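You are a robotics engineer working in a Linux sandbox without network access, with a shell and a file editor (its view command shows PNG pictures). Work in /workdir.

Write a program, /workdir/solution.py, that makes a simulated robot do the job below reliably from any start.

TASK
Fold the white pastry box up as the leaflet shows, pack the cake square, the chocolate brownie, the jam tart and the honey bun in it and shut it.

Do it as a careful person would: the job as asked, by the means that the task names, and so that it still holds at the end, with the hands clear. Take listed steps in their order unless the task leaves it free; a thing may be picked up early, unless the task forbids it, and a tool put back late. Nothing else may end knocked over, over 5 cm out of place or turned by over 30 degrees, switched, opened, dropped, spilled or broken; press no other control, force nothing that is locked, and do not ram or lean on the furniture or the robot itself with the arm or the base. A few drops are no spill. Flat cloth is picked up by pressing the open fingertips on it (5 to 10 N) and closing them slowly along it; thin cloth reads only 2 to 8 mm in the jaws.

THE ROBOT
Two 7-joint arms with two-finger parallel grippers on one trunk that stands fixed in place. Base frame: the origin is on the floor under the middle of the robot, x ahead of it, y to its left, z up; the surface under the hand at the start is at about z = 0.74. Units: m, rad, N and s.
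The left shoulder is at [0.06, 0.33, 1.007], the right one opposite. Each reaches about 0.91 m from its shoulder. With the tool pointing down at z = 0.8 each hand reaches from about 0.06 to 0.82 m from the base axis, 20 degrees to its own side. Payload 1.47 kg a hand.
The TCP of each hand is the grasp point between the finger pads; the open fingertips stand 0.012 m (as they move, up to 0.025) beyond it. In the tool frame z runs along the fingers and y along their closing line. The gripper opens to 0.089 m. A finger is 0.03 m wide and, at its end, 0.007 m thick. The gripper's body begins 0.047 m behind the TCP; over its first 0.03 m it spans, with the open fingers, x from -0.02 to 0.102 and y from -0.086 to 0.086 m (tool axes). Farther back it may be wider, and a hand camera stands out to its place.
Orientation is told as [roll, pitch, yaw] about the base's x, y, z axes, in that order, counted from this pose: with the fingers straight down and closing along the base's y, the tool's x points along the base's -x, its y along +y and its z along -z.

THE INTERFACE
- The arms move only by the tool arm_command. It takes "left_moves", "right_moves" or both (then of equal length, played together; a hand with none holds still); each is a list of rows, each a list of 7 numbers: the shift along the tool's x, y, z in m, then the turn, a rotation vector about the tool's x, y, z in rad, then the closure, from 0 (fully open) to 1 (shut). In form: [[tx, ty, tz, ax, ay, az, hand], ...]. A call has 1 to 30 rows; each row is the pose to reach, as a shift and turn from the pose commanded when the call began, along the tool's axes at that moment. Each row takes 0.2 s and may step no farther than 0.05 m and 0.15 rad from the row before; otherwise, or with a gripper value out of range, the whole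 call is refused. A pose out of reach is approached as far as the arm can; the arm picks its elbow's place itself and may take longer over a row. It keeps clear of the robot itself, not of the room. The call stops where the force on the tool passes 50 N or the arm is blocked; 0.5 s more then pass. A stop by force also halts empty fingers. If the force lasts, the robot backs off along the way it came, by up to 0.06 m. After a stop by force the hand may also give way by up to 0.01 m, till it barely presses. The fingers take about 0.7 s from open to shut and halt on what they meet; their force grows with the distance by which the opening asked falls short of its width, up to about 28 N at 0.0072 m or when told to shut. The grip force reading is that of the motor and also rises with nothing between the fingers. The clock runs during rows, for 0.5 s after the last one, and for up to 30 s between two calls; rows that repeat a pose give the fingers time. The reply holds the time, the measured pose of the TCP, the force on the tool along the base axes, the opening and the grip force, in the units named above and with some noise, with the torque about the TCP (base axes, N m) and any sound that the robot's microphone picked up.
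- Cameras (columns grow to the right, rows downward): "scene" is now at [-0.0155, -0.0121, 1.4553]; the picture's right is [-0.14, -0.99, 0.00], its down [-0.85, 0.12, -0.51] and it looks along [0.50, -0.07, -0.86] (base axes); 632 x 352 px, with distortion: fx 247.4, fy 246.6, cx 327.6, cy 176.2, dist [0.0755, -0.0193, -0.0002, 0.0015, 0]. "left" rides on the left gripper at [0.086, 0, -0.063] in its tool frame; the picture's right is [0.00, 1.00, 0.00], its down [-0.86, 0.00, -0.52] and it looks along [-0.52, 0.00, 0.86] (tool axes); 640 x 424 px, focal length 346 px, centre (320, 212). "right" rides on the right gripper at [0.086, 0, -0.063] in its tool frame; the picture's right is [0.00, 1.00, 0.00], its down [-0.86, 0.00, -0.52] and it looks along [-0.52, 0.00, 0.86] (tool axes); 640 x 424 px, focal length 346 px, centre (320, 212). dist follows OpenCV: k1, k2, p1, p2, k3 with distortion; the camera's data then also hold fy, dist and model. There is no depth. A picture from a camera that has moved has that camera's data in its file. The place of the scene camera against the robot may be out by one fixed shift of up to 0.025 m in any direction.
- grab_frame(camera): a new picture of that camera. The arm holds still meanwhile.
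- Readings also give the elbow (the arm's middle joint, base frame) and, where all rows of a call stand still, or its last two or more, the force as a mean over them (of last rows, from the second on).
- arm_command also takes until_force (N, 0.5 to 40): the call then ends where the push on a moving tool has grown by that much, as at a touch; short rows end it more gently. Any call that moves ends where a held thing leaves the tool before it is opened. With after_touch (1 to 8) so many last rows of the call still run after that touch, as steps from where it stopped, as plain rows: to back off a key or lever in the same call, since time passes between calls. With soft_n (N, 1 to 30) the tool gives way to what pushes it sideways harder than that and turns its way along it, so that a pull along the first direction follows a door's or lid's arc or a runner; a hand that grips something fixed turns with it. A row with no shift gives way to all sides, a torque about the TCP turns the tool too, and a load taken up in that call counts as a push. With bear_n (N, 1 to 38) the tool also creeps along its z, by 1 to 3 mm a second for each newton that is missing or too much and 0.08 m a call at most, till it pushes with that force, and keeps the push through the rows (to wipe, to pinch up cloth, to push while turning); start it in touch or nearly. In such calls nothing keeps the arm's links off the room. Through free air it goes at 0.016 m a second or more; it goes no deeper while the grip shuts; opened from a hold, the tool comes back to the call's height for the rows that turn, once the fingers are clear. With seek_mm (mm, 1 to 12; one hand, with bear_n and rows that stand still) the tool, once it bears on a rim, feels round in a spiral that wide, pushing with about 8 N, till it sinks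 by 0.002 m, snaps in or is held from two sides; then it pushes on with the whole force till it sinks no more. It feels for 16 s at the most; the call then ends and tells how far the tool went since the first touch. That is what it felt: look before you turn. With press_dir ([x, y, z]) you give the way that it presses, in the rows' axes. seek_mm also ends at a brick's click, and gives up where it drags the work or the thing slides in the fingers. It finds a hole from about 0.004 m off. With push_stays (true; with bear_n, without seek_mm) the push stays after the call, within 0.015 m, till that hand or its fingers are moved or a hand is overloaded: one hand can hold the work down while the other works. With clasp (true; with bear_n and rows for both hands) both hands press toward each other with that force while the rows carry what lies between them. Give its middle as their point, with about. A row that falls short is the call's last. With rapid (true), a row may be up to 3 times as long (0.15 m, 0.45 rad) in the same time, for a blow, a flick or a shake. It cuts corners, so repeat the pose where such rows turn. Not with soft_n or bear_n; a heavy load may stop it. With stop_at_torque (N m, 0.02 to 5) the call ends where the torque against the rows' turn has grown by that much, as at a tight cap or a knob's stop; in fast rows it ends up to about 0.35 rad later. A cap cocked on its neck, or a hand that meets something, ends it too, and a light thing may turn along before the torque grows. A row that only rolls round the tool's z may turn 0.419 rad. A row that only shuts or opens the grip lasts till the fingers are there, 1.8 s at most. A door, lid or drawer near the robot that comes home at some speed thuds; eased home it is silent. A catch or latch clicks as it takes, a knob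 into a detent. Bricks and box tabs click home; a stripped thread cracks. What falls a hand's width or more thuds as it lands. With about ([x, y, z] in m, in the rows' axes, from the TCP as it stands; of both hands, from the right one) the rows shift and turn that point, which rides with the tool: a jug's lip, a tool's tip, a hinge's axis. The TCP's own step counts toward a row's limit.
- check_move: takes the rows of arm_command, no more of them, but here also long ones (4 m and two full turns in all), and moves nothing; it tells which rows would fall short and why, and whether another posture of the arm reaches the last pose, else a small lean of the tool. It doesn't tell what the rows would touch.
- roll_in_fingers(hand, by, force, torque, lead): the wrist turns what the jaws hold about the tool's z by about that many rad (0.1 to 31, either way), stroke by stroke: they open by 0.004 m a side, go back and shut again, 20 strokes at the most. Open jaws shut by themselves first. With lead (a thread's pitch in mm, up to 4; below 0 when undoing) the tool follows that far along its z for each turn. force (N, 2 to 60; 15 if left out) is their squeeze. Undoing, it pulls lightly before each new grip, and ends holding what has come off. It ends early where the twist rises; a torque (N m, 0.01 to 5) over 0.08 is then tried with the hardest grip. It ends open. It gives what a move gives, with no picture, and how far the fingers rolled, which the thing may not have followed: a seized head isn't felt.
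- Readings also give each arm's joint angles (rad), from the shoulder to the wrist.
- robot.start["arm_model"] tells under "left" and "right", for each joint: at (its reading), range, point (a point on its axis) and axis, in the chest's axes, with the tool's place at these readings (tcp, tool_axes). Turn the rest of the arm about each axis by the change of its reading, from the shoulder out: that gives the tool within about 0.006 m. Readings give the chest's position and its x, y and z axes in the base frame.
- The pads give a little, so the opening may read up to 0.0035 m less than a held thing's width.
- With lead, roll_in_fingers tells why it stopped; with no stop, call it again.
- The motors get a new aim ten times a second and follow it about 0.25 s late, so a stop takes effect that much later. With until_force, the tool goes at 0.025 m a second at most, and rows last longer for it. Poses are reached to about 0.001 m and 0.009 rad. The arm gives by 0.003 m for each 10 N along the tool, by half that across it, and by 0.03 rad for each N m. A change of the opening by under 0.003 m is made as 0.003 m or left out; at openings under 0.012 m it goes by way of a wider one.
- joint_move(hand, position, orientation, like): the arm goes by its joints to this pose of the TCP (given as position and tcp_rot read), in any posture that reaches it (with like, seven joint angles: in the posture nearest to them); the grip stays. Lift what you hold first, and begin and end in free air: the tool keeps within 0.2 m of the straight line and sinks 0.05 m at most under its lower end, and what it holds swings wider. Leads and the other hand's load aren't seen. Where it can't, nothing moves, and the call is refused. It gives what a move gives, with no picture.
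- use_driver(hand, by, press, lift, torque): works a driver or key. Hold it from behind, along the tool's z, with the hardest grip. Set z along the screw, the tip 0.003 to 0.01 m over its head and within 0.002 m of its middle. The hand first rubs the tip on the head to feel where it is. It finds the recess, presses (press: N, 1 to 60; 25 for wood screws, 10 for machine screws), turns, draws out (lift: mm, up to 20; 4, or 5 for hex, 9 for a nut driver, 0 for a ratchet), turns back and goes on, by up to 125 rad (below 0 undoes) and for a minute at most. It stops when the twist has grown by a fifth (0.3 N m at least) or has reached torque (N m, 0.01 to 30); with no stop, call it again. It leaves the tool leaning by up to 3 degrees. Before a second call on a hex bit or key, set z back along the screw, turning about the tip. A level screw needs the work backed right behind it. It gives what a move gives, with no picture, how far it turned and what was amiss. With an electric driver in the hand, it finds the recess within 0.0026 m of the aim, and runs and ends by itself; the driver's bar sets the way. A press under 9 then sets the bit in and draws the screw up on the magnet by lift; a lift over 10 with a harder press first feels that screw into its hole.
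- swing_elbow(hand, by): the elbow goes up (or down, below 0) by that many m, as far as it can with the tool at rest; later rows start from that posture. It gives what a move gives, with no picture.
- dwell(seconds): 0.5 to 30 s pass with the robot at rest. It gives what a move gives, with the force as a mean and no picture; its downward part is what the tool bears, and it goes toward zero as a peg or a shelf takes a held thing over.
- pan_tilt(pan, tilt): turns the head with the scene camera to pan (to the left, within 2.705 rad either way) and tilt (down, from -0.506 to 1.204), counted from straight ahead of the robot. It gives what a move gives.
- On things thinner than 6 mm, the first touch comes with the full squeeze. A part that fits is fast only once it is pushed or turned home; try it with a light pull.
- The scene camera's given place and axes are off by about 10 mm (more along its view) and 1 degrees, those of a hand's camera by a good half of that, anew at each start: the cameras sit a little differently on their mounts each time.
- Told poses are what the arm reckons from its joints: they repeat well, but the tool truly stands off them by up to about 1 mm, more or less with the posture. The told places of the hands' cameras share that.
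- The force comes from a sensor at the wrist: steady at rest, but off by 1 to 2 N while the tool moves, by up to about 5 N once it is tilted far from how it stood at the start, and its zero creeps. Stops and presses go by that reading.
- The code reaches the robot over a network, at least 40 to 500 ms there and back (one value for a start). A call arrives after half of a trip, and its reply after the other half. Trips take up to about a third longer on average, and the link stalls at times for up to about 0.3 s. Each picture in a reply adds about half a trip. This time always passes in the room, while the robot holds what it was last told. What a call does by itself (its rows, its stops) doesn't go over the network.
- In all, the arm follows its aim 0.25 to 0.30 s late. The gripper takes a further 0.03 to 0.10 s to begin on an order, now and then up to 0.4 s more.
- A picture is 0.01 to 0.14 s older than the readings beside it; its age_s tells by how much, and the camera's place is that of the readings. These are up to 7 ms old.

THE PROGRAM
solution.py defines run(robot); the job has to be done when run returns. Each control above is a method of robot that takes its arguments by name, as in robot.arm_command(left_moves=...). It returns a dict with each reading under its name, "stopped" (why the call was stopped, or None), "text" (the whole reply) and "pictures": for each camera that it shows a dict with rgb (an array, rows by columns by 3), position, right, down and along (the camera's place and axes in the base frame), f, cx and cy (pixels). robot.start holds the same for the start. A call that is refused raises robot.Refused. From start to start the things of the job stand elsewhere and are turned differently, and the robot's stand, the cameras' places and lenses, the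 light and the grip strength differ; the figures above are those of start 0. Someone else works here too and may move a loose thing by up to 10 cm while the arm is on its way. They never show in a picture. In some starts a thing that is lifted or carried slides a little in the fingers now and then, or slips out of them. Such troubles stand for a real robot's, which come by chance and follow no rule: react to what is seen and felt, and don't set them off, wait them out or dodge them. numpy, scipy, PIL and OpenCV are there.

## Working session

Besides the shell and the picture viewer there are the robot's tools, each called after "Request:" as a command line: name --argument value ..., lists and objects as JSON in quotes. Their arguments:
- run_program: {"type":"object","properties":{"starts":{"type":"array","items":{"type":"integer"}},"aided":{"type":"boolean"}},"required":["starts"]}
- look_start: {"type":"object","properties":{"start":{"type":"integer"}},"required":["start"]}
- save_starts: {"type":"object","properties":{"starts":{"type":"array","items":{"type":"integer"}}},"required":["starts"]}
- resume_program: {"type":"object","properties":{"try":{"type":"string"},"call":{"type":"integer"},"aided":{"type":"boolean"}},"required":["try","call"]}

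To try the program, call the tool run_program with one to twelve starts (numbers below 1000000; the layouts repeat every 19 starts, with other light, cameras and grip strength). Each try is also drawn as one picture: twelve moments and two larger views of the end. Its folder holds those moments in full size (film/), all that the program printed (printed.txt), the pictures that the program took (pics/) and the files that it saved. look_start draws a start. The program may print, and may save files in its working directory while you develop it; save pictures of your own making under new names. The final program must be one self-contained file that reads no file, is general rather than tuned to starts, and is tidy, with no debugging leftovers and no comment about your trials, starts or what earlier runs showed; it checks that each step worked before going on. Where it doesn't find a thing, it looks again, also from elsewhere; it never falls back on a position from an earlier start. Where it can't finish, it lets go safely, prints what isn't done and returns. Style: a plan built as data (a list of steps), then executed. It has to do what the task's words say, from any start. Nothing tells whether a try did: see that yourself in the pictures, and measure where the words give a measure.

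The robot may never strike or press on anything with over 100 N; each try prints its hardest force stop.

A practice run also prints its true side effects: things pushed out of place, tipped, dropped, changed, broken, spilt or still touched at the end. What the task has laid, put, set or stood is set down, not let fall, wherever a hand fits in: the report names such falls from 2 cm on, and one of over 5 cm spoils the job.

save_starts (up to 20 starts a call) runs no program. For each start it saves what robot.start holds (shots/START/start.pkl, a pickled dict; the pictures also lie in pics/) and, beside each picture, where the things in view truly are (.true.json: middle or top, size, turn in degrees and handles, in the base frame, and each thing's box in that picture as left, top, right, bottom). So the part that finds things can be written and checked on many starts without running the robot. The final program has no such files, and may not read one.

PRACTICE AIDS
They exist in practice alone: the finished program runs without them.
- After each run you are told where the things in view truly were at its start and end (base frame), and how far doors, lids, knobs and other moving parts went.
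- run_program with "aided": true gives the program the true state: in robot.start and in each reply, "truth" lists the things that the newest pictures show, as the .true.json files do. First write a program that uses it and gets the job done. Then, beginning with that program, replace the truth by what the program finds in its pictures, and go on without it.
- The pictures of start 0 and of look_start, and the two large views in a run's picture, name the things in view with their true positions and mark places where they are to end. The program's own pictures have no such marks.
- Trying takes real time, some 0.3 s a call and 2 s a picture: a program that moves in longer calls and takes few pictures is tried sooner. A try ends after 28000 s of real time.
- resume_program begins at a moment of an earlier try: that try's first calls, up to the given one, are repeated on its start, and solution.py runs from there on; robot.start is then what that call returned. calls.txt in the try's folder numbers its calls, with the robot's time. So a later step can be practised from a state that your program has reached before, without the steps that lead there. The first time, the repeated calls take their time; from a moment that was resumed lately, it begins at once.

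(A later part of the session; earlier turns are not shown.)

```bash
cd /workdir && cat f2.py
```

```text
class Count:
    def __init__(s,r): s.r=r; s.n=0; s.start=r.start
    def __getattr__(s,k):
        f=getattr(s.r,k)
        if not callable(f) or k=='Refused': return f
        def g(**a):
            s.n+=1; return f(**a)
        return g
SIDE={'left':1,'right':-1}
def tool(h,lean=0,out=X,tilt=25):
    """fingers down; body leant toward `out` (about the y axis) and tilted toward the hand's own side; camera on top"""
    s=SIDE[h]
    return axes(-(cosd(tilt)*(cosd(lean)*UP+sind(lean)*out)+sind(tilt)*s*Y),-s*Y)
def at(B,p,R,gap=0,pad=None,ask=None,low=False):
    side=0 if pad is None else np.sign(R[:,1]@pad)
    pt=np.array([0,side*gap/2,0.])
    if low: pt[0]=-15*np.clip(R[2,0]*10,-1,1)
    q=B.tip(p,R,gap,pt)
    if ask is not None: q.grip=1-ask/88.9
    return q
def holder(B,h,xy,z,R=None):
    return at(B,[*xy,z],tool(h) if R is None else R,low=True)
def goto(A,T,**kw):
    A.move({h:spin(A,h,q) for h,q in T.items()},turn=0.145,step=0.045,**kw)
def rise(A,h,dz=0.1): A.move({h:A.aim[h].shifted([0,0,dz])})
def up(q,mm): return q.shifted([0,0,mm/1000])
def hold(A,B,h,xy,R=None,z=-5):
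    A.move({h:[holder(B,h,xy,v,R) for v in (20,6,z)]}); br(A,h,'hold',B)
def st_drag(A):
    B=tbox(); T=np.array([0.205+0.131-0.016,B.o[1]-0.005,0.74])
    drag(A,B,Frame(B.o+(T-B.o)*1.22,-0.2*B.yaw))
def st_lever(A):
    look(A,'scene'); B=tbox(); y=30
    Rh=tool('right',14); H=lambda z: holder(B,'right',(106,-25),z,Rh)
    def K(b,inter,lean=12,gap=80,h=9,ask=None):
        r=212.5-inter; R=tool('left',lean,-X); d=-UP*cosd(lean)+X*sind(lean)
        return at(B,np.array([81.5-r*cosd(b),y,r*sind(b)])+d*h,R,gap,-X,ask)
    def N(b,lean,r=24,gap=3,ask=0):
        d=-UP*cosd(lean)+X*sind(lean)
        return at(B,np.array([83.5-163*cosd(b),y,1.5+163*sind(b)])-d*r,tool('left',lean,-X),gap,None,ask)
    goto(A,{'left':up(K(0,-6),100),'right':H(100)})
    A.move({'left':[up(K(0,-6),20),K(0,-6),K(0,-6)],'right':[H(15),H(4),H(-4)]})
    for h in HANDS: br(A,h,'placed',B)
    A.move({'left':[K(0,0),K(0,4),K(0,5),K(8,6),K(16,7,gap=70),K(25,8,gap=60),K(35,8,gap=50),K(45,8,15,gap=40),K(55,7,18,gap=30,h=12),K(63,5,22,gap=24,h=20)]}); br(A,'left','63',B); br(A,'right','63',B)
    A.move({'left':[N(63,24,gap=12,ask=12),N(63,24),N(63,24),N(63,24)]}); br(A,'left','pinch',B)
    away=holder(B,'right',(90,-190),130,Rh)
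    A.move({'left':[N(50,20),N(38,15),N(25,10),N(12,5),N(0,0),N(0,-15)],'right':[H(-3),H(1),H(18),H(60),H(100),away]}); br(A,'left','down',B)
    A.move({'left':[N(0,15),N(0,20),N(0,20,gap=30,ask=30),N(0,20,gap=45,ask=45),N(0,20,gap=45,ask=45),N(0,10,100,gap=45,ask=45)]}); br(A,'left','free',B)
def sweep(A,B,h,c,o,L,phi0,top,press=4,wait=4):
    """c hinge point, o outward (along x)"""
    depth=min(12,L*sind(phi0)-8); c=np.array(c,float)
    def P(a,z,lean,gap): return at(B,c+o*a+UP*z,tool(h,lean,o),gap,o)
    def edge(phi,inter,lean,gap):
        a=(L-inter)*cosd(phi)+1.5*sind(phi); z=1.5+(L-inter)*sind(phi)-1.5*cosd(phi)
        return P(a-depth*sind(lean),z-depth*cosd(lean),lean,gap)
    def face(phi,lean,gap,r=L-10):
        return at(B,c+o*(r*cosd(phi)+1.5*sind(phi))+UP*(1.5+r*sind(phi)-1.5*cosd(phi)),tool(h,lean,o),gap,o,low=True)
    ph=np.linspace(phi0,80,5)
    path=[edge(phi0,-9,18,50),edge(phi0,4,18,50)]+[edge(p,4,l,g) for p,l,g in zip(ph[1:],(18,15,10,5),(45,40,35,30))]
    over=[face(p,-3,20) for p in np.linspace(100,top,6)]
    back=over[::-1]+[face(75,0,35),up(face(75,0,35),70)]
    return path+over+[up(over[-1],-press)]*wait,back
def fold_side(A,h,sx):
    look(A,'left'); B=tbox(); s=SIDE[h]; o='left' if h=='right' else 'right'
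    path,back=sweep(A,B,h,[81.5*sx,45*s,0],X*sx,49.5,ang('left side' if sx>0 else 'right side'),148,0)
    xy=(-40*sx,-78*s)
    goto(A,{h:up(path[0],80),o:holder(B,o,xy,90)})
    A.move({h:[up(path[0],20),path[0],path[0]],o:[holder(B,o,xy,z) for z in (15,5,-5)]}); br(A,o,'hold',B)
    A.move({h:path},step=0.02); br(A,h,'top',B)
    A.move({h:back},step=0.02); br(A,h,'rest',B)
    A.move({o:holder(B,o,xy,100)})
def st_far(A): fold_side(A,'right',1)
def st_near(A): fold_side(A,'left',-1)
def sync(A,h): A.aim[h]=A.pose(h)
def bear(A,B,h,xy,R,n=16):
    goto(A,{h:holder(B,h,xy,90,R)})
    A.move({h:[holder(B,h,xy,v,R) for v in (20,6)]})
    q=A.aim[h]
    A.move({h:[q]*5},bear_n=n,push_stays=True,press_dir=list(map(float,q.R.T@-UP))); br(A,h,'bear',B)
def unbear(A,h,dz=100):
    A.move({h:up(A.aim[h],dz)}); sync(A,h)
def ear(B,h,sx,sy,top=115,z=25,r=38):
    R=tool(h); s=(50-z)/-R[2,2]
    C=np.array([R@[a*15,b*w,-d] for a in(-1,1) for b in(-1,1) for d,w in((0,4),(s,11))])[:,:2]
    def P(a,extra=0):
        e=np.array([-sx*sind(a),sy*cosd(a)]); n=np.array([sx*cosd(a),sy*sind(a)])
        d=C@n; w=np.exp(-(d-d.min())/2); c=w@C/w.sum()
        p=np.array([sx*85,sy*83.2])+e*(r-c@e)+n*(1.5+extra-d.min())
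        return at(B,[*p,z],R)
    lead=-(C[:,1]*sy).min()
    def S(x,v,gap,ask=None): return at(B,[sx*x,sy*(83.2+v+lead),z],R,gap,None,ask)
    crease=[P(10,32)]+[P(a) for a in np.linspace(10,top,7)]+[S(50,15,0),S(52,42,0)]
    squeeze=[S(68,42,30),S(85,42,58),S(85,42,58),S(85,-28,58),S(84,-33,40),S(83,-36,20),S(82,-36,6,0),S(82,-36,6,0),S(82,-36,6,0)]
    back=[S(84,-33,40),S(85,-28,58),S(85,-28,58),S(85,20,58),up(S(85,20,58),60)]
    return crease,squeeze,back
def fold_ear(A,B,h,sx,sy):
    crease,squeeze,back=ear(B,h,sx,sy)
    goto(A,{h:up(crease[0],60)})
    A.move({h:crease},step=0.02); br(A,h,'ear crease',B)
    A.move({h:squeeze},step=0.02); br(A,h,'ear squeeze',B)
    A.move({h:back},step=0.03); br(A,h,'ear rest',B)
def st_ears(A):
    look(A,'left'); B=tbox()
    bear(A,B,'right',(45,-235),tool('right'),20)
    fold_ear(A,B,'left',-1,-1); unbear(A,'right'); B=tbox()
    goto(A,{'left':holder(B,'left',(-20,45),120)})
    bear(A,B,'left',(0,55),tool('left'),20)
    fold_ear(A,B,'right',1,-1); unbear(A,'left'); B=tbox()
    goto(A,{'left':at(B,[100,150,100],tool('left'))})
    bear(A,B,'right',(0,-55),axes(-UP,-Y),20)
    fold_ear(A,B,'left',1,1); fold_ear(A,B,'left',-1,1); unbear(A,'right')
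def about(B,q,c,axis,deg):
    R=B.R@rot(axis,deg)@B.R.T; o=B.at(c)
    return Pose(o+R@(q.p-o),R@q.R,q.grip)
def side_grip(B,h,sx,y,phi,r=22,gap=3,ask=0):
    d=X*sx*cosd(phi)+UP*sind(phi)
    return at(B,np.array([81.5*sx,y,1.5])+d*r,tool(h,90-phi,X*sx),gap,None,ask)
def st_pitch(A):
    look(A,'left'); B=tbox(); h='right'
    G=lambda **k: side_grip(B,h,1,50,88,**k)
    goto(A,{h:G(r=90,gap=40,ask=40),'left':at(B,[-40,260,160],tool('left'))})
    A.move({h:[G(gap=40,ask=40),G(gap=15,ask=15),G(),G(),G()]}); br(A,h,'pinch',B)
    P=lambda a: up(about(B,G(),[0,86.6,0],'x',-a),1)
    A.move({h:[P(a) for a in (8,16,24,32,42,42,42)]}); br(A,h,'pitch',B)
    A.move({h:[P(a) for a in (30,20,10,0)]+[G(gap=30,ask=30),G(gap=40,ask=40),G(gap=40,ask=40),G(r=90,gap=40,ask=40)]}); br(A,h,'free',B)
def ytool(lean,cam=X): return axes(-UP*cosd(lean)-Y*sind(lean),cam)
def u(a): return Y*cosd(a)+UP*sind(a)
FH=np.array([0,86.6,1.5])
def st_front(A):
    look(A,'left'); B=tbox(); a0=ang('front wall'); L=102; h='left'
    def E(a,inter,lean,gap,depth=12):
        R=ytool(lean); return at(B,FH+u(a)*(L-inter)+R[:,2]*depth,R,gap,Y)
    def N(a,b,gap=3,ask=0,r=-1):
        return at(B,FH+u(a)*49.2+u(b)*r,ytool(90-b),gap,None,ask)
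    goto(A,{h:up(E(a0,-9,22,50),80)})
    bear(A,B,'right',(0,-40),axes(-UP,-Y),22)
    A.move({h:[up(E(a0,-9,22,50),20),E(a0,-9,22,50),E(a0,-9,22,50),E(a0,3,22,50),E(25,3,22,50),E(35,3,22,45),E(45,3,25,40),E(55,4,25,35,14),E(65,4,22,26,22),N(75,72,20,20,20),N(82,80,14,14),N(82,82,12,12),N(82,82),N(82,82),N(82,82)]},step=0.02); br(A,h,'pinched',B)
    A.move({h:[N(96,96)]*3}); br(A,h,'96',B)
    unbear(A,'right',80); A.move({'right':at(B,[60,-230,150],axes(-UP,-Y))})
    A.move({h:[N(70,96),N(50,100),N(42,120),N(36,140),N(36,140),N(36,140)]}); br(A,h,'140',B)
    A.move({h:[N(48,115),N(50,100),N(50,100,30,30),N(50,100,40,40),N(50,100,40,40),N(50,100,40,40,r=90)]}); br(A,h,'free',B)
def settle(A,h,q):
    e=q.p-A.pose(h).p; A.move({h:[A.aim[h].shifted(e)]*2}); return A.aim[h].p-q.p
def ear_pt(sx,sy,phi,e,s,r):
    U=X*sx*cosd(phi)+UP*sind(phi); N=-X*sx*sind(phi)+UP*cosd(phi)
    return np.array([sx*81.5,sy*83.2,1.5])+U*r+s*(cosd(e)*sy*Y+sind(e)*N)
def brace(A,B,h='right'):
    f=[ang('left side',76),ang('right side',72)]; e=[91,91]
    def Q(t,dz=0):
        a,b=[ear_pt(sx,-1,f[i]+(92-f[i])*t,e[i],51,40.5) for i,sx in enumerate((1,-1))]
        gap=min(88.5,a[0]-b[0]); d=unit((a-b)*[1,0,1])
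        return at(B,(a+b)/2+UP*dz,axes(np.cross(Y,d),-Y),gap)
    goto(A,{h:Q(0,50)})
    A.move({h:[Q(0,10),Q(0,1),Q(0,-1)]+[Q(t,-1) for t in(.2,.4,.6,.8,1,1)]},step=0.01); br(A,h,'braced',B)
    A.move({h:[A.aim[h]]*5},bear_n=13,push_stays=True); br(A,h,'bear',B)
def hook(B,a,r,lean,gap,ask=None):
    return at(B,FH+u(a)*r+u(a-90)*1.5,ytool(lean),gap,Y,ask)
def st_raise(A):
    look(A,'left'); B=tbox(); a0=ang('front wall'); h='left'
    def E(a,inter,lean,gap,depth=12,L=58):
        R=ytool(lean); return at(B,FH+u(a)*(L-inter)+R[:,2]*depth,R,gap,Y)
    W=lambda *a: hook(B,*a)
    goto(A,{h:up(E(a0,-9,22,70),80)})
    bear(A,B,'right',(0,-25),axes(-UP,-Y),22)
    A.move({h:[up(E(a0,-9,22,70),20),E(a0,-9,22,70),E(a0,-9,22,70),E(a0,2,22,70),E(35,2,25,70),E(50,2,30,72),W(65,46,40,74),W(78,45,50,74),W(90,45,55,74),W(101,45,55,74),W(101,45,55,74)]},step=0.02); br(A,h,'up',B)
    A.move({h:[W(78,45,50,74),W(55,46,42,74),W(35,50,40,74)]},step=0.02); br(A,h,'back',B)
    unbear(A,'right')
def st_tuck(A):
    look(A,'left'); B=tbox(); h='left'
    W=S=lambda *a: hook(B,*a)
    goto(A,{h:up(W(30,50,40,74).shifted(B.R@Y*0.02),80)}); A.move({h:[W(30,50,40,74).shifted(B.R@Y*0.02),W(30,50,40,74)]})
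    brace(A,B); B=tbox()
    A.move({h:[W(55,46,42,74),W(65,45,45,74),W(78,44,52,74),W(93,43,60,74),W(93,43,60,74)]},step=0.02); br(A,h,'up',B)
    def T(psi,lean,r=39,ask=None,dz=0):
        wt=min(88,psi-90 if psi<160 else 70+(psi-160)*0.4)
        t=FH+UP*49.2+u(90+wt)*6.6+u(psi)*r+u(psi-90)*1.5
        gap=(87-t[1])/cosd(lean)
        return at(B,t+UP*dz,ytool(lean),gap,-Y,ask)
    A.move({h:[S(93,43,60,58),T(141,48),T(170,22),T(195,0),T(210,0),T(225,0),T(225,0)]},step=0.02); br(A,h,'225',B)
    K=lambda lean,y,z=17,ask=0: at(B,[0,y,z],ytool(lean),16,None,ask)
    A.move({h:[T(235,0),T(243,0),K(0,75),K(0,75)]},step=0.02); br(A,h,'245',B)
    A.move({h:[K(6,76),K(12,77),K(12,77)]},step=0.02); br(A,h,'+12',B); shot(A,h,'t1')
    A.move({h:[K(0,79),K(-6,79),K(-6,79)]},step=0.02); br(A,h,'-6',B); shot(A,h,'t2')
    A.move({h:[K(0,80),K(8,80),K(8,80)]},step=0.02); br(A,h,'+8',B); shot(A,h,'t3')
    A.move({h:[K(0,81),K(-6,81),K(0,81),K(6,81),K(0,81,14),K(0,81,14)]},step=0.02); br(A,h,'down',B); shot(A,h,'t4')
    A.move({h:[K(0,76,15,ask=26)]*3},step=0.02); br(A,h,'open',B); shot(A,h,'t5')
def st_seat(A):
    look(A,'left'); B=tbox(); h='left'
    K=lambda lean,y,z=11,ask=0: at(B,[0,y,z],ytool(lean),10,None,ask)
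    A.move({h:[K(0,83,ask=20),K(0,83),K(0,83),K(0,83)]},step=0.02); br(A,h,'shut',B)
    A.move({h:[K(-8,83),K(-8,83)]},step=0.02); br(A,h,'-8',B)
    A.move({h:[K(0,83),K(4,83),K(-8,83),K(-8,83)]},step=0.02); br(A,h,'-8',B)
    A.move({h:[K(0,83,ask=26)]*3+[K(0,83,75,26),K(0,82,75),K(0,82,75),K(0,82,75),K(0,82,60)]},step=0.03); br(A,h,'over',B)
    A.move({h:[A.aim[h]]*8},bear_n=25); br(A,h,'press',B); shot(A,h,'t1')
    A.move({h:up(A.aim[h],80)}); unbear(A,'right'); br(A,h,'free',B); shot(A,h,'t2'); shot(A,'right','t3')
STAGES=[st_drag,st_lever,st_far,st_near,st_ears,st_pitch,st_front,st_tuck,st_seat]
```

```bash
cd /workdir && cat f3.py f4.py
```

```text
BH=np.array([0,-86.5,1.5])
def st_back(A):
    look(A,'left'); B=tbox(); h='right'; t0=45
    R=axes(-UP*cosd(t0)-Y*sind(t0),-Y)
    G=lambda r=0,gap=3,ask=0: at(B,np.array([81.5,5,24])-R[:,2]*r,R,gap,None,ask)
    A.move({'left':at(B,[-40,330,200],tool('left'))})
    goto(A,{h:up(G(gap=40,ask=40),60)})
    A.move({h:[G(gap=40,ask=40),G(gap=15,ask=15),G(),G(),G()]}); br(A,h,'pinch',B)
    P=lambda a: up(about(B,G(),BH,'x',a),1)
    A.move({h:[P(a) for a in (15,30,45,45)]}); br(A,h,'45',B)
    A.move({h:[P(a) for a in (60,75,90,96,96,96)]}); br(A,h,'96',B); shot(A,'scene','b1')
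    A.move({h:[P(a) for a in (75,60,45,30,15,0)]+[G(gap=30,ask=30),G(gap=40,ask=40),G(gap=40,ask=40),up(G(gap=40,ask=40),70)]}); br(A,h,'free',B); shot(A,'scene','b2')
TAU=35
FE=np.array([0,88,0.])
def wallgrip(B,gap=9,ask=0,z=17): return at(B,[0,83.3,z],ytool(0),gap,None,ask)
def st_tilt(A):
    look(A,'scene'); B=tbox(); h='left'
    goto(A,{'right':at(B,[60,-200,330],axes(-UP,-Y))})
    goto(A,{h:wallgrip(B,40,40,90)})
    A.move({h:[wallgrip(B,40,40),wallgrip(B,20,20),wallgrip(B),wallgrip(B),wallgrip(B)]}); br(A,h,'pinch',B)
    T=Frame([0.40,B.o[1]+0.03,0.74],0)
    A.move({h:[up(about(T,wallgrip(T),FE,'x',-a),1) for a in (0,12,24,TAU,TAU)]}); br(A,h,'tilt',T)
    q=A.aim[h]; A.move({h:[q]*6},bear_n=12,push_stays=True,press_dir=list(map(float,q.R.T@-UP))); br(A,h,'bear',T); shot(A,'scene','t1')
def held_frame(A):
    """box frame before the tilt, from the left hand's pose"""
    q=A.pose('left'); x=q.R[:,0]; B=Frame([0,0,0.74],np.degrees(np.arctan2(x[1],x[0])))
    d=q.p-about(B,wallgrip(B),FE,'x',-TAU).p
    return Frame([d[0],d[1],0.74],B.yaw)
def lidframe(tau,bw):
    o=FE+rot('x',-tau)@(BH-FE); e=tau+bw
    L=-Y*cosd(e)+UP*sind(e); N=Y*sind(e)+UP*cosd(e)
    return o+L*49.2,L,N
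def wing(A,B,sx,bw):
    h='right'; o,L,N=lidframe(TAU,bw); O=X*sx
    def P(phi,r,l,lam,gap,ask=None):
        W=O*cosd(phi)+N*sind(phi)
        return at(B,o+O*76.7+W*r+L*l,axes(-L*cosd(lam)-W*sind(lam),W),gap,None,ask)
    goto(A,{h:P(0,35,228,5,80)})
    A.move({h:[P(0,40,180,20,80),P(0,27,122,20,80),P(0,27,122,20,50),P(0,27,122,20,20)]+[P(0,27,122,20,3,0)]*3}); br(A,h,'pinch',B)
    A.move({h:[P(a,27,122,20,3,0) for a in (15,30,45,60,75,90,105,122,122,122)]}); br(A,h,'fold',B)
    A.move({h:[P(a,27,122,20,3,0) for a in (95,75,64)]+[P(64,27,122,20,30)]*3+[P(64,45,180,20,30),P(64,45,228,10,30)]}); br(A,h,'free',B)
def st_wings(A):
    look(A,'scene'); B=held_frame(A)
    for sx in (1,-1): wing(A,B,sx,38)
def st_flap(A):
    look(A,'scene'); B=held_frame(A); h='right'
    def P(tau,bw,phi,r=14,gap=3,ask=0):
        o,L,N=lidframe(tau,bw); W=L*cosd(phi)+N*sind(phi)
        return at(B,o+L*162.8+W*r,axes(-W,-X),gap,None,ask)
    goto(A,{h:P(TAU,38,0,65,88,88)})
    A.move({h:[P(TAU,38,0,14,88,88),P(TAU,38,0,14,50,50),P(TAU,38,0,14,20,20)]+[P(TAU,38,0)]*3}); br(A,h,'pinch',B)
    ts=np.linspace(0,1,7)[1:]
    A.move({h:[P(TAU*(1-t),38-23*t,70*t) for t in ts],'left':[up(about(B,wallgrip(B),FE,'x',-TAU*(1-t)),0.5) for t in ts]}); br(A,h,'down',B); br(A,'left','down',B)
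    A.move({h:[P(0,15,a) for a in (90,110,125,125,125)]}); br(A,h,'fold',B)
    A.move({h:[P(0,20,95),P(0,27,70),P(0,27,66,14,30,30),P(0,27,66,14,40,40),P(0,27,66,14,40,40),P(0,27,66,90,40,40)]}); br(A,h,'free',B)
    A.move({'left':[wallgrip(B,30,30)]*3+[wallgrip(B,30,30,110)]}); br(A,'left','free',B); shot(A,'scene','f1')
def flatten(A,B,sx):
    h='right'; O=X*sx; R=tool(h,0,O)
    def F(phi,r=30,off=0,dz=0):
        return at(B,np.array([0,-255,1.5+dz])+O*(76.7+r*cosd(phi)+(1.5+6.5)*sind(phi)+off)+UP*(r*sind(phi)-1.5*cosd(phi)),R,low=True)
    goto(A,{h:up(F(60,off=28),70)})
    A.move({h:[F(60,off=28)]+[F(a) for a in (60,80,100,120,135,150,162,172)]+[F(172,dz=-4)]*4},step=0.02); br(A,h,'flat',B)
    A.move({h:[F(a) for a in (160,140,120,100,85)]+[F(80,off=15),up(F(80,off=15),70)]},step=0.02); br(A,h,'rest',B)
def st_flatten(A):
    look(A,'scene'); B=tbox(); h='left'; R=ytool(25)
    H=lambda e,n: holder(B,h,(0,-86.5-72*cosd(e)+n*sind(e)),3+72*sind(e)+n*cosd(e),R)
    goto(A,{'right':at(B,[110,-280,170],tool('right')),h:up(H(35,10),60)})
    A.move({h:[H(35,10),H(30,0),H(20,0),H(10,0),H(2,0)]}); q=A.aim[h]
    A.move({h:[q]*5},bear_n=20,push_stays=True,press_dir=list(map(float,q.R.T@-UP))); br(A,h,'bear',B); shot(A,'scene','f2')
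    for sx in (1,-1): flatten(A,B,sx)
    A.move({'right':at(B,[0,-280,220],tool('right'))})
    A.move({h:[H(2,0),H(10,0),H(20,0),H(30,0),H(35,10),up(H(35,10),60)]}); br(A,h,'free',B); shot(A,'scene','f3'); shot(A,'left','f4'); shot(A,'right','f5')
STAGES+=[st_back,st_tilt,st_wings,st_flap,st_flatten]
PACK=[('chocolate brownie',48,(-44,-24),0),('honey bun',51,(-20,42),90),('jam tart',50,(42,20),0),('cake square',45,(25,-44),90)]
def st_pack(A):
    h='left'; goto(A,{'right':Pose([0.40,-0.36,1.05],Z(-90))})
    W=Frame([0,0,0.74],0); goto(A,{h:Pose([0.42,0.13,1.05],Z(0))}); shot(A,h,'over')
    for name,w,spot,yaw in PACK:
        t=TRUTH.get(name)
        if t is None: look(A,'scene'); t=TRUTH[name]
        c=W.local(t['centre'])
        y=0 if 'bun' in name or 'tart' in name else (t['yaw']+90+20)%(180 if 'brownie' in name else 90)-20
        P=lambda z,gap,ask=None: at(W,[c[0],c[1],z],Z(y),gap,None,ask)
        goto(A,{h:P(110,w+24)})
        A.move({h:[P(8,w+24),P(8,w+6),P(8,w+6)]}); 
        A.move({h:[P(8,w,w-4)]*3}); z0=8+1000*(A.pose(h).p-A.aim[h].p)[2]; print('   gap',A.gap(h),A.last['left_gripper_force'],z0)
        A.move({h:[P(70,w,w-4)]*3},carrying=True); print('   gap',A.gap(h),A.last['left_gripper_force'],A.force(h))
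        look(A,'scene'); B=tbox()
        Q=lambda z,ask: at(B,[*spot,z],Z(yaw),w,None,ask)
        A.move({h:[Q(70,w-4),Q(z0+5,w-4),Q(z0+5,w-4)]},carrying=True); br(A,h,'down',B)
        A.move({h:[Q(z0+5,w+6)]*3+[Q(100,w+6)]}); print(B.local(TRUTH[name]['centre']),TRUTH[name]['tilt'])
STAGES+=[st_pack]
def st_slide(A):
    look(A,'left'); B=tbox(); h='left'
    goto(A,{h:wallgrip(B,24,24,100)})
    A.move({h:[wallgrip(B,24,24,33)]+[wallgrip(B,z=33)]*3}); br(A,h,'pinch',B)
    T=Frame([0.40,0.0,0.74],0)
    A.move({h:[wallgrip(T,z=33.5)]*3},step=0.03); br(A,h,'slid',T)
    A.move({h:[wallgrip(T,24,24,33)]*3+[wallgrip(T,24,24,100)]}); br(A,h,'free',T)
LH=np.array([0,-86.5,50.7])
def Vb(B,d,z,tilt,gap=85): return at(B,[0,-88-d,z],ytool(-tilt,-X),gap,-Y)
def Vlid(B,th,tilt): return Vb(B,0,LH[2]+(85*cosd(tilt)-1.5)*np.tan(np.radians(th))+1.5/cosd(th)-85*sind(tilt),tilt)
def st_close(A):
    look(A,'left'); B=tbox()
    Rl=ytool(55); H=lambda z,y=92: at(B,[0,y,z],Rl,0,None)
    def C(e,tilt,off=0): return at(B,BH+u(180-e)*212-u(90+tilt)*25-u(tilt)*(18+off),ytool(-tilt,-X))
    def U(p,tilt,gap): return at(B,p,ytool(-tilt,-X),gap,Y)
    V=lambda *a: Vb(B,*a)
    face=lambda e,r: BH+u(180-e)*r+u(270-e)*5
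    goto(A,{'left':H(130,105),'right':up(C(18,25,25),110)})
    A.move({'left':[H(38,105),H(38),H(38)]}); br(A,'left','stop',B)
    A.move({'right':[C(18,25,25),C(24,25),C(40,30),C(55,38),C(70,45),U(face(82,185),52,20),U(face(89,165),58,50),V(43,42,62),V(43,42,62)]},step=0.025); br(A,'right','up',B)
    A.move({'right':[V(20,42,62),V(0,42,62),V(0,42,62)]},step=0.015); br(A,'right','V',B)
    A.move({'right':[V(0,36,55),V(0,30,48),Vlid(B,28,41),Vlid(B,28,41)]},step=0.015); br(A,'right','V2',B)
def st_flapin(A):
    B=tbox(); Rl=ytool(55); T=lambda y,z: at(B,[0,y,z],Rl)
    A.move({'left':[T(120,45),T(125,84)]}); 
    A.move({'right':[Vlid(B,19,33)]*3}); br(A,'right','19',B); shot(A,'left','d0')
    A.move({'left':[T(100,84),T(85,83),T(75,82),T(71,82),T(71,82)]},step=0.01); br(A,'left','folded',B); shot(A,'left','d1')
    A.move({'left':[T(73,74),T(75,64),T(75,64)],'right':[Vlid(B,15,30),Vlid(B,10,27),Vlid(B,10,27)]},step=0.006); br(A,'left','in',B); shot(A,'left','d2')
    A.move({'left':[T(105,68),T(115,125)]},step=0.02); br(A,'left','off',B); shot(A,'left','d3')
    A.move({'right':[Vlid(B,5,24),Vlid(B,1,22),Vlid(B,1,22)]},step=0.006); br(A,'right','down',B)
    R=ytool(25)
    A.move({'left':[at(B,[0,62,115],R),at(B,[0,62,70],R),at(B,[0,62,62],R)]},step=0.02); br(A,'left','down',B)
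    q=A.aim['left']; A.move({'left':[q]*6},bear_n=12,press_dir=list(map(float,q.R.T@-UP))); br(A,'left','press',B)
    A.move({'left':up(A.aim['left'],90),'right':A.aim['right'].shifted([0,-0.03,0.1])}); br(A,'left','free',B)
    note(A.robot.dwell(seconds=20)); shot(A,'left','d4'); shot(A,'scene','d5'); br(A,'left','end',B)
STAGES+=[st_slide,st_close,st_flapin]
```

```bash
cd /workdir && awk '/^class Count/,0' runs/027_start17/solution.py | head -120; cat runs/027_start17/log.txt | cut -c1-220
```

```text
class Count:
    def __init__(s,r): s.r=r; s.n=0; s.start=r.start
    def __getattr__(s,k):
        f=getattr(s.r,k)
        if not callable(f) or k=='Refused': return f
        def g(**a):
            s.n+=1; return f(**a)
        return g
SIDE={'left':1,'right':-1}
def tool(h,lean=0,out=X,tilt=25):
    """fingers down; body leant toward `out` (about the y axis) and tilted toward the hand's own side; camera on top"""
    s=SIDE[h]
    return axes(-(cosd(tilt)*(cosd(lean)*UP+sind(lean)*out)+sind(tilt)*s*Y),-s*Y)
def at(B,p,R,gap=0,pad=None,ask=None,low=False):
    side=0 if pad is None else np.sign(R[:,1]@pad)
    pt=np.array([0,side*gap/2,0.])
    if low: pt[0]=-15*np.clip(R[2,0]*10,-1,1)
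    q=B.tip(p,R,gap,pt)
    if ask is not None: q.grip=1-ask/88.9
    return q
def holder(B,h,xy,z,R=None):
    return at(B,[*xy,z],tool(h) if R is None else R,low=True)
def goto(A,T,**kw):
    A.move({h:spin(A,h,q) for h,q in T.items()},turn=0.145,step=0.045,**kw)
def rise(A,h,dz=0.1): A.move({h:A.aim[h].shifted([0,0,dz])})
def up(q,mm): return q.shifted([0,0,mm/1000])
def hold(A,B,h,xy,R=None,z=-5):
    A.move({h:[holder(B,h,xy,v,R) for v in (20,6,z)]}); br(A,h,'hold',B)
def st_drag(A):
    B=tbox(); T=np.array([0.205+0.131-0.016,B.o[1]-0.005,0.74])
    drag(A,B,Frame(B.o+(T-B.o)*1.22,-0.2*B.yaw))
def st_lever(A):
    look(A,'scene'); B=tbox(); y=30
    Rh=tool('right',14); H=lambda z: holder(B,'right',(106,-25),z,Rh)
    def K(b,inter,lean=12,gap=80,h=9,ask=None):
        r=212.5-inter; R=tool('left',lean,-X); d=-UP*cosd(lean)+X*sind(lean)
        return at(B,np.array([81.5-r*cosd(b),y,r*sind(b)])+d*h,R,gap,-X,ask)
    def N(b,lean,r=24,gap=3,ask=0):
        d=-UP*cosd(lean)+X*sind(lean)
        return at(B,np.array([83.5-163*cosd(b),y,1.5+163*sind(b)])-d*r,tool('left',lean,-X),gap,None,ask)
    goto(A,{'left':up(K(0,-6),100),'right':H(100)})
    A.move({'left':[up(K(0,-6),20),K(0,-6),K(0,-6)],'right':[H(15),H(4),H(-4)]})
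    for h in HANDS: br(A,h,'placed',B)
    A.move({'left':[K(0,0),K(0,4),K(0,5),K(8,6),K(16,7,gap=70),K(25,8,gap=60),K(35,8,gap=50),K(45,8,15,gap=40),K(55,7,18,gap=30,h=12),K(63,5,22,gap=24,h=20)]}); br(A,'left','63',B); br(A,'right','63',B)
    A.move({'left':[N(63,24,gap=12,ask=12),N(63,24),N(63,24),N(63,24)]}); br(A,'left','pinch',B)
    away=holder(B,'right',(90,-190),130,Rh)
    A.move({'left':[N(50,20),N(38,15),N(25,10),N(12,5),N(0,0),N(0,-10)],'right':[H(-3),H(1),H(18),H(60),H(100),away]}); br(A,'left','down',B)
    A.move({'left':[N(0,-48)]*8}); br(A,'left','over',B)
    A.move({'left':[N(0,10),N(0,10,gap=30,ask=30),N(0,10,gap=40,ask=40),N(0,10,gap=40,ask=40),N(0,10,100,gap=40,ask=40)]}); br(A,'left','free',B)
def sweep(A,B,h,c,o,L,phi0,top,wait=8):
    """c hinge point, o outward (along x)"""
    depth=min(12,L*sind(phi0)-8); c=np.array(c,float)
    def P(a,z,lean,gap): return at(B,c+o*a+UP*z,tool(h,lean,o),gap,o)
    def edge(phi,inter,lean,gap):
        a=(L-inter)*cosd(phi)+1.5*sind(phi); z=1.5+(L-inter)*sind(phi)-1.5*cosd(phi)
        return P(a-depth*sind(lean),z-depth*cosd(lean),lean,gap)
    def face(phi,lean,gap,r=L-8):
        return at(B,c+o*(r*cosd(phi)+1.5*sind(phi))+UP*(1.5+r*sind(phi)-1.5*cosd(phi)),tool(h,lean,o),gap,o,low=True)
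    ph=np.linspace(phi0,80,5)
    path=[edge(phi0,-7,18,50),edge(phi0,4,18,50)]+[edge(p,4,l,g) for p,l,g in zip(ph[1:],(18,15,10,5),(45,40,35,30))]
    path+=[face(p,0,28) for p in np.linspace(100,top,5)]
    back=path[:-6:-1]+[face(75,0,35),up(face(75,0,35),70)]
    return path+[path[-1]]*wait,back
def st_far(A):
    look(A,'left'); B=tbox()
    path,back=sweep(A,B,'right',[81.5,-45,0],X,49.5,ang('left side'),152)
    Rh=tool('left',0)
    goto(A,{'right':up(path[0],80),'left':holder(B,'left',(-30,78),90,Rh)})
    A.move({'right':[up(path[0],20),path[0],path[0]],'left':[holder(B,'left',(-30,78),z,Rh) for z in (15,5,-6)]}); br(A,'left','hold',B)
    A.move({'right':path},step=0.02); br(A,'right','top',B)
    A.move({'right':back},step=0.02); br(A,'right','rest',B)
    A.move({'left':holder(B,'left',(-30,100),100,Rh)})
def ear(B,h,sx,sy,top=150,z=20,r=38):
    R=tool(h); s=(48-z)/-R[2,2]
    C=np.array([R@[a*15,b*w,-d] for a in(-1,1) for b in(-1,1) for d,w in((0,4),(s,11))])[:,:2]
    def P(a,extra=0):
        e=np.array([-sx*sind(a),sy*cosd(a)]); n=np.array([sx*cosd(a),sy*sind(a)])
        d=C@n; w=np.exp(-(d-d.min())/2); c=w@C/w.sum()
        p=np.array([sx*83,sy*83.2])+e*(r-c@e)+n*(1.5+extra-d.min())
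        return at(B,[*p,z],R)
    return [P(10,32)]+[P(a) for a in np.linspace(10,top,9)],[P(a) for a in (130,110,90,70)]
def fold_ear(A,B,h,sx,sy):
    path,back=ear(B,h,sx,sy)
    goto(A,{h:up(path[0],60)})
    A.move({h:path+[path[-1]]*3},step=0.02); br(A,h,'ear top',B)
    A.move({h:back+[up(back[-1],60)]},step=0.03); br(A,h,'ear rest',B)
def st_ears(A):
    look(A,'left'); B=tbox()
    goto(A,{'right':holder(B,'right',(45,-235),90)}); hold(A,B,'right',(45,-235))
    fold_ear(A,B,'left',1,1); fold_ear(A,B,'left',-1,1); fold_ear(A,B,'left',-1,-1)
    shot(A,'left','ears3')
    rise(A,'right'); B=tbox()
    goto(A,{'left':holder(B,'left',(0,115),90)}); hold(A,B,'left',(0,115))
    fold_ear(A,B,'right',1,-1); rise(A,'left'); shot(A,'right','ears4')
STAGES=[st_drag,st_lever,st_far,st_ears]
FROM,TO='lever','ears'
def run(robot):
    robot=Count(robot); A=Arms(robot); note(robot.start)
    if 'white pastry box' not in TRUTH: look(A,'scene','left','right')
    names=[s.__name__[3:] for s in STAGES]
    for s in STAGES[names.index(FROM):names.index(TO)+1]:
        print('==',s.__name__,'after call',robot.n); s(A)
    print('== end',robot.n)
== st_lever after call 0
placed L [-96.4  29.6   0.6] F [0.2 0.1 2.8] g80/1N    d [0. 0.] 0 t0
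placed R [108.  -11.    8.9] F [-3.4 -2.5 20.5] g0/18N    d [0. 0.] 0 t0
63 L [  1.8  28.7 169.3] F [-4.9  0.6  1.1] g24/2N  Ls=53 Rs=10 fw=1 bw=24  d [43.  0.] -1 t58
63 R [112.7 -11.6  10.8] F [ 1.4 -2.5 23.6] g0/18N  Ls=53 Rs=10 fw=1 bw=24  d [43.  0.] -1 t58
pinch L [ -4.4  28.6 167.6] F [-5.1  2.4  2.2] g3/21N  Ls=53 Rs=7 fw=1 bw=24  d [45.  0.] -1 t60
down L [-75.4  29.8  25.7] F [ 0.4 -0.4  0.9] g3/21N  Ls=27 Rs=98 Rbe=-5 fw=1 bw=6 lid=-1 Lw=1  d [3. 2.] 0 t1
over L [-61.4  30.1  17.2] F [0.3 0.3 1.2] g3/21N  Ls=27 Rs=137 Rfe=-3 Rbe=-4 bw=3 Lw=1  d [4. 2.] 0 t0
free L [-96.6  30.   99.5] F [0.1 0.  0.1] g40/0N  Rs=74 Rfe=-1 Rbe=-1 bw=3 lid=-1 Lw=1  d [1. 2.] 0 t0
== st_far after call 8
hold L [-30.1  62.6   9.3] F [-4.6  5.7 21.1] g0/18N  Ls=27 Rs=74 Rfe=-1 bw=3 Lw=1  d [0. 0.] 0 t0
top R [ 34.9 -31.6  33. ] F [ 2.2 -0.4  9. ] g28/2N  Ls=141 Rs=74 Lfe=-14 Rfe=-1 Lbe=-14 Rbe=-1 bw=3  d [-1. -2.] -1 t0
rest R [ 76.6 -31.6 118. ] F [ 0.4 -0.4 -0.3] g34/0N  Ls=77 Rs=74 Lfe=-1 Rfe=-1 Lbe=-1 Rbe=-1 bw=3  d [-1. -2.] -1 t0
== st_ears after call 14
hold R [  45.3 -220.9    8.6] F [-5.1  1.2 25.7] g0/18N  Rfe=-1 Lbe=-1 bw=4 Lw=1 flap=1  d [0. 0.] 0 t4
ear top L [55.6 58.4 19.8] F [-0.8  0.1  0.3] g0/20N  Ls=67 Lfe=155 Lbe=-1 fw=-0 bw=3 Lw=1 flap=1  d [-6.  -1.1] 1 t3
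ear rest L [ 50.2 111.2  79.4] F [ 0.2 -0.1  0.4] g0/20N  Lfe=84 Lbe=-1 fw=-0 bw=2 Lw=1 flap=1  d [-6.  -1.1] 1 t2
ear top L [-55.2  58.5  20.3] F [0.6 0.4 0.2] g0/19N  Rs=73 Lfe=84 Rfe=138 Lbe=-1 fw=-0 Lw=1 flap=1  d [-6.  -1.1] 1 t3
ear rest L [-50.3 111.5  79.5] F [ 0.  -0.3  0.1] g0/20N  Lfe=84 Rfe=73 Lbe=-1 fw=-0 bw=2 Lw=1 flap=1  d [-6.  -1.1] 1 t2
ear top L [-51.7 -77.9  20.1] F [ 0.3 -0.1  0.1] g0/19N  Ls=67 Rs=75 Rfe=73 Lbe=-1 Rbe=135 Lw=1 flap=1  d [-5.  -1.1] 1 t0
ear rest L [ -58.6 -123.9   79. ] F [ 0.  -0.3  0.1] g0/20N  Ls=67 Rs=73 Rfe=73 Lbe=-1 Rbe=71 bw=0 Lw=1 flap=1  d [-5.  -1.1] 1 t1
  shot left ears3 Ls=67 Rs=73 Lfe=84 Rfe=73 Lbe=-1 Rbe=71 bw=0 Lw=1 flap=1 box=[0.314, -0.172, 0.742] -180.0 tilt 1
hold L [-0.1 99.4  8.9] F [-4.3  5.7 20.7] g0/18N  Ls=67 Rs=73 Lfe=84 Rfe=73 lid=-1 Lw=1 flap=1  d [ 0. -1.] 0 t0
ear top R [ 55.7 -58.6  20.2] F [ 0.  -0.7  0. ] g0/17N  Ls=74 Rs=73 Lfe=84 Rfe=73 Lbe=147 Rbe=71 bw=2  d [ 0. -1.] 0 t0
ear rest R [  50.6 -111.4   80.5] F [ 0.2 -0.4 -0.3] g0/17N  Ls=74 Rs=73 Lfe=84 Rfe=73 Lbe=77 Rbe=71 bw=2  d [ 0. -1.] 0 t0
  shot right ears4 Lfe=84 Rfe=73 Lbe=77 Rbe=70 bw=2 lid=-1 Lw=1 box=[0.314, -0.172, 0.742] -180.0 tilt 0
== end 35
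```

```bash
cd /workdir && cat geom.py sim.py lay.py rect.py mont; python3 lay.py
```

```text
class Kin:
    def __init__(s,h,st):
        m=st['arm_model'][h]; s.q0=np.array(m['at']); s.rng=np.array(m['range']); c=np.array([0,0,1.007])
        s.pt=np.array(m['point'])+c; s.ax=np.array([unit(a) for a in m['axis']]); s.tcp=np.array(m['tcp'])+c; s.R0=np.array(m['tool_axes']).T
    def fk(s,q):
        R=np.eye(3); t=np.zeros(3); P=[];X=[]
        for i in range(7):
            p=R@s.pt[i]+t; a=R@s.ax[i]; P.append(p); X.append(a)
            r=cv2.Rodrigues(a*(q[i]-s.q0[i]))[0]; R=r@R; t=r@(t-p)+p
        return R@s.tcp+t,R@s.R0,np.array(P),np.array(X)
    def ik(s,pose,q,n=25,margin=0.03):
        q=np.array(q,float)
        for i in range(n):
            p,R,P,X=s.fk(q); e=np.r_[pose.p-p,0.3*cv2.Rodrigues(pose.R@R.T)[0].ravel()]
            if np.linalg.norm(e)<5e-4 and i>3: break
            J=np.vstack([np.cross(X,p-P).T,0.3*X.T]); free=np.ones(7,bool)
            for k in range(3):
                Jf=J*free; dq=Jf.T@np.linalg.solve(Jf@Jf.T+1e-4*np.eye(6),e)
                bad=((q+dq<s.rng[:,0]+margin)|(q+dq>s.rng[:,1]-margin))&free
                if not bad.any(): break
                free&=~bad
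            if i<3:
                g=-0.15*np.array([.3,0,1,0,.3,0,0])*q; g-=J.T@np.linalg.solve(J@J.T+1e-5*np.eye(6),J@g); dq=dq+g*free
            dq*=min(1,0.3/max(np.abs(dq).max(),1e-9)); q=np.clip(q+dq,s.rng[:,0]+margin,s.rng[:,1]-margin)
        return q,np.linalg.norm(e)
def hand_balls(q):
    g=(1-q.grip)*88.9
    b=[(0,s*y,z,r) for s in(-1,1) for y,z,r in((g/2+4,2,13),(g/2+12,-22,17),(g*0.4+33,-55,20),(g*0.22+32,-80,22),(22,-90,30),(14,-120,38))]
    b+=[(0,0,-150,42),(0,0,-195,45),(0,0,-247,52),(88,0,-72,29),(60,0,-112,25),(-48,0,-125,22)]
    b=np.array(b,float)/1000
    return q.p+b[:,:3]@q.R.T,b[:,3]
def arm_balls(K,q):
    p,R,P,Xa=K.fk(q); s,e,w=P[1],P[3],P[5]
    c=[s-[0,0,z] for z in(0.2,0.1)]+[s,s+Xa[1]*0.04,s-Xa[1]*0.04]+[s+(e-s)*t for t in(.3,.55,.8,1)]+[e+(w-e)*t for t in(.2,.4,.6,.8,1)]
    return np.array(c),np.array([.065,.06,.065,.06,.06,.052,.052,.055,.065,.06,.05,.045,.048,.052])
def apart(a,b):
    return 1000*(np.linalg.norm(a[0][:,None]-b[0][None],axis=2)-a[1][:,None]-b[1][None]).min()
def leaf_gap(b,leaf):
    o,n=leaf; nn=np.array([n[0]*cosd(20),n[1]*cosd(20),-sind(20)]); u=np.array([n[0]*sind(20),n[1]*sind(20),cosd(20)])
    d=b[0]-o; over=np.maximum(0,d@u-0.282); side=np.maximum(0,np.abs(d@np.array([-n[1],n[0],0]))-0.21)
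    dist=-(d@nn); out=np.hypot(over,side)
    return 1000*(np.where(out>0,np.hypot(dist,out),dist)-b[1]).min()
def clearance(K,q,aim,rows,leaf):
    n=len(next(iter(rows.values()))); w={}; q=dict(q)
    def keep(k,v,i):
        if v<w.get(k,(1e9,))[0]: w[k]=(v,i)
    arm={h:arm_balls(K[h],q[h]) for h in HANDS}
    for i in range(n):
        P={h:rows[h][i] if h in rows else aim[h] for h in HANDS}; H={h:hand_balls(P[h]) for h in HANDS}
        for h in rows:
            q[h],e=K[h].ik(P[h],q[h]); arm[h]=arm_balls(K[h],q[h]); keep('ik'+h[0],20-e*1e4,i)
            keep('tab'+h[0],10+1000*(H[h][0][:,2]-H[h][1]-0.74)[[2,3,4,5,8,9,10,11,15,16]].min(),i)
            if leaf: keep('leaf'+h[0],min(leaf_gap(H[h],leaf),leaf_gap(arm[h],leaf)),i)
        keep('hh',apart(H['left'],H['right']),i)
        keep('Lh-Ra',apart(H['left'],arm['right']),i); keep('Rh-La',apart(H['right'],arm['left']),i); keep('aa',apart(arm['left'],arm['right']),i)
    return q,' '.join(f'{k}={v:.0f}@{i+1}/{n}' for k,(v,i) in w.items() if v<12)
def leaflet():
    l=TRUTH.get('box leaflet')
    if not l: return None
    n=np.array([cosd(l['yaw']+90),sind(l['yaw']+90)]); return np.r_[np.array(l['centre'][:2])-0.0965*n,0.74],n
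# dry run: python3 sim.py START [box x y yaw] ; runs solution.py stages against a fake robot and prints clearances
import os,sys,pickle,json,glob,builtins,numpy as np
src=open('/workdir/solution.py').read()
G={'__name__':'s'}; exec(src,G); G['print']=builtins.print; G['DRY']=True
s=int(sys.argv[1]); st=pickle.load(open(f'/workdir/shots/{s}/start.pkl','rb'))
T=[x for f in glob.glob(f'/workdir/shots/{s}/pics/*.true.json') for x in json.load(open(f))['things']]
G['note']({'truth':T}); TR=G['TRUTH']
for a in sys.argv[2:]:
    k,v=a.split('=')
    if k=='box':
        x,y,w=map(float,v.split(',')); TR['white pastry box'].update(centre=[x,y,0.741],yaw=w+180)
    else: TR.setdefault({b:a for a,b in G['SHORT'].items()}[k],{})['now']=float(v)
for a in G['SHORT']: TR.setdefault(a,{'now':0.0})
K={h:G['Kin'](h,st) for h in G['HANDS']}
class Fake:
    start=st
    def __getattr__(s,k): return lambda **a: dict(st,pictures={c:{} for c in('scene','left','right')})
Arms=G['Arms']; Q={h:st[h+'_joint angles'] for h in G['HANDS']}
def move(A,paths,step=0.035,turn=0.12,**o):
    global Q
    paths={h:p if isinstance(p,list) else [p] for h,p in paths.items()}
    rows=A.rows(paths,step,turn); Q,msg=G['clearance'](K,Q,A.aim,rows,G['leaflet']())
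    f=sys._getframe(1); f=f.f_back if f.f_code.co_name in('goto','rise') else f
    if msg or os.environ.get('V'): print('  ',f.f_code.co_name,f.f_lineno-LINE0,msg,*[h[0]+str(np.round(Q[h],2).tolist()) for h in rows if os.environ.get('V')])
    for h in rows: A.aim[h]=rows[h][-1]
LINE0=src[:src.index('class Count')].count('\n')
Arms.move=move; Arms.pose0=Arms.pose; Arms.pose=lambda A,h: A.aim[h] if h in A.aim else A.pose0(h)
for k in('br','shot','look'): G[k]=lambda *a,**k:None
G['run'](Fake())
import json,glob,numpy as np
for s in range(19):
    T={x['name']:x for f in glob.glob(f'shots/{s}/pics/*.true.json') for x in json.load(open(f))['things']}
    b=T['white pastry box']; l=T.get('box leaflet'); c=np.array(b['centre'][:2]); w=b['yaw']%360-180
    t='leaf ?'
    if l:
        n=np.array([np.cos(np.radians(l['yaw']+90)),np.sin(np.radians(l['yaw']+90))]); o=np.array(l['centre'][:2])-0.0965*n
        t='leaf %.3f %.2f %+3.0f'%(*o,l['yaw']+90)
    P=[T[k]['centre'][:2] for k in('cake square','chocolate brownie','jam tart','honey bun') if k in T]
    P.sort(key=lambda p:p[1])
    print(s,'box %.2f %.2f %+3.0f'%(*c,w),t,' '.join('(%.2f %.2f)'%tuple(p) for p in P))
import cv2,numpy as np,json,sys
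def load(f):
    p=json.load(open(f[:-4]+'.json')); p['rgb']=cv2.imread(f)[:,:,::-1]; return p
def project(p,P):
    R=np.array([p['right'],p['down'],p['along']]); c=(P-np.array(p['position']))@R.T
    uv,_=cv2.projectPoints(c.reshape(-1,3),np.zeros(3),np.zeros(3),np.array([[p['f'],0,p['cx']],[0,p.get('fy',p['f']),p['cy']],[0,0,1.]]),np.array(p.get('dist',[0]*5),float))
    return uv.reshape(P.shape[:-1]+(2,)).astype(np.float32)
def rect(p,x0,x1,y0,y1,res,z=0.74,grid=0.02):
    xs=np.arange(x1,x0,-res); ys=np.arange(y1,y0,-res)
    X,Y=np.meshgrid(xs,ys,indexing='ij'); uv=project(p,np.stack([X,Y,0*X+z],-1))
    im=cv2.remap(p['rgb'][:,:,::-1].copy(),uv[...,0],uv[...,1],cv2.INTER_CUBIC)
    im=np.clip((im/255.)**0.6*255,0,255).astype(np.uint8)
    for x in np.arange(np.ceil(x0/grid)*grid,x1,grid):
        r=int(round((x1-x)/res)); cv2.line(im,(0,r),(25,r),(0,255,255)); cv2.putText(im,f'{x:.2f}',(26,r+4),0,0.4,(0,255,255))
    return im
if __name__=='__main__':
    cv2.imwrite('v/a.png',rect(load(sys.argv[1]),*map(float,sys.argv[2:])))
#!/usr/bin/env python3
import sys,glob,cv2,numpy as np,os
# mont RUNNUM cols scale [names...]
d=sorted(glob.glob(f'/workdir/runs/{int(sys.argv[1]):03d}_*'))[0]
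cols=int(sys.argv[2]); sc=float(sys.argv[3])
fs=[f for n in sys.argv[4:] for f in sorted(glob.glob(f'{d}/s_{n}.png'))] or sorted(glob.glob(d+'/s_*.png'))
ims=[]
for f in fs:
    im=cv2.imread(f)
    if im.shape[0]==352 and os.environ.get('CROP'):
        x,y,w=map(int,os.environ['CROP'].split(',')); im=im[y:y+w*424//640,x:x+w]
    im=cv2.resize(im,(int(640*sc),int(424*sc)),interpolation=cv2.INTER_CUBIC if sc>=1 else cv2.INTER_AREA)
    cv2.putText(im,os.path.basename(f)[2:-4],(4,16),0,0.55,(0,255,255),1); ims.append(im)
while len(ims)%cols: ims.append(ims[0]*0)
cv2.imwrite('/workdir/v/a.png',np.vstack([np.hstack(ims[i:i+cols]) for i in range(0,len(ims),cols)]))
0 box 0.39 -0.25  -8 leaf ? (0.49 -0.03) (0.32 0.01) (0.45 0.16) (0.34 0.17)
1 box 0.44 -0.17 -16 leaf ? (0.32 0.04) (0.54 0.11) (0.44 0.16) (0.36 0.24)
2 box 0.45 -0.21  -9 leaf 0.600 -0.23  -5 (0.64 0.04) (0.34 0.08) (0.49 0.09) (0.36 0.24)
3 box 0.43 -0.12 -14 leaf ? (0.35 0.15) (0.58 0.17) (0.45 0.23) (0.33 0.24)
4 box 0.39 -0.15 -12 leaf 0.564 -0.19  -1 (0.26 0.08) (0.41 0.15) (0.33 0.18) (0.52 0.18)
5 box 0.38 -0.21  -1 leaf 0.560 -0.28  -4 (0.52 0.07) (0.27 0.07) (0.36 0.12) (0.52 0.19)
6 box 0.32 -0.00  -5 leaf 0.503 -0.18  -8 (0.49 0.19) (0.47 0.28) (0.54 0.29) (0.36 0.29)
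7 box 0.52 -0.18 -11 leaf 0.653 -0.30  -5 (0.35 -0.05) (0.59 0.08) (0.37 0.10) (0.49 0.13)
8 box 0.37 -0.25  -3 leaf ? (0.49 0.00) (0.53 0.10) (0.40 0.11) (0.54 0.20)
9 box 0.44 -0.15 -26 leaf 0.604 -0.20  -3 (0.31 0.03) (0.43 0.11) (0.45 0.21) (0.33 0.24)
10 box 0.36 -0.23 -18 leaf 0.560 -0.32  -1 (0.24 0.02) (0.52 0.03) (0.33 0.04) (0.42 0.20)
11 box 0.40 -0.17 +16 leaf 0.595 -0.10  +2 (0.42 0.12) (0.32 0.12) (0.52 0.23) (0.40 0.26)
12 box 0.46 -0.03 -17 leaf 0.622 -0.09  -2 (0.41 0.21) (0.33 0.22) (0.56 0.24) (0.38 0.34)
13 box 0.42 -0.25  +2 leaf 0.573 -0.30  -2 (0.46 0.02) (0.34 0.02) (0.50 0.16) (0.30 0.17)
14 box 0.40 -0.15 -15 leaf ? (0.49 0.10) (0.36 0.11) (0.31 0.22) (0.52 0.29)
15 box 0.50 -0.20  -9 leaf 0.665 -0.32  +0 (0.36 0.03) (0.49 0.11) (0.41 0.16) (0.58 0.18)
16 box 0.38 -0.31  +1 leaf 0.540 -0.36  +3 (0.40 -0.05) (0.52 -0.02) (0.31 0.07) (0.34 0.18)
17 box 0.38 -0.17  +4 leaf 0.551 -0.20  +5 (0.28 0.06) (0.54 0.10) (0.37 0.14) (0.42 0.26)
18 box 0.48 -0.14  -3 leaf ? (0.54 0.12) (0.42 0.22) (0.59 0.25) (0.50 0.30)
```

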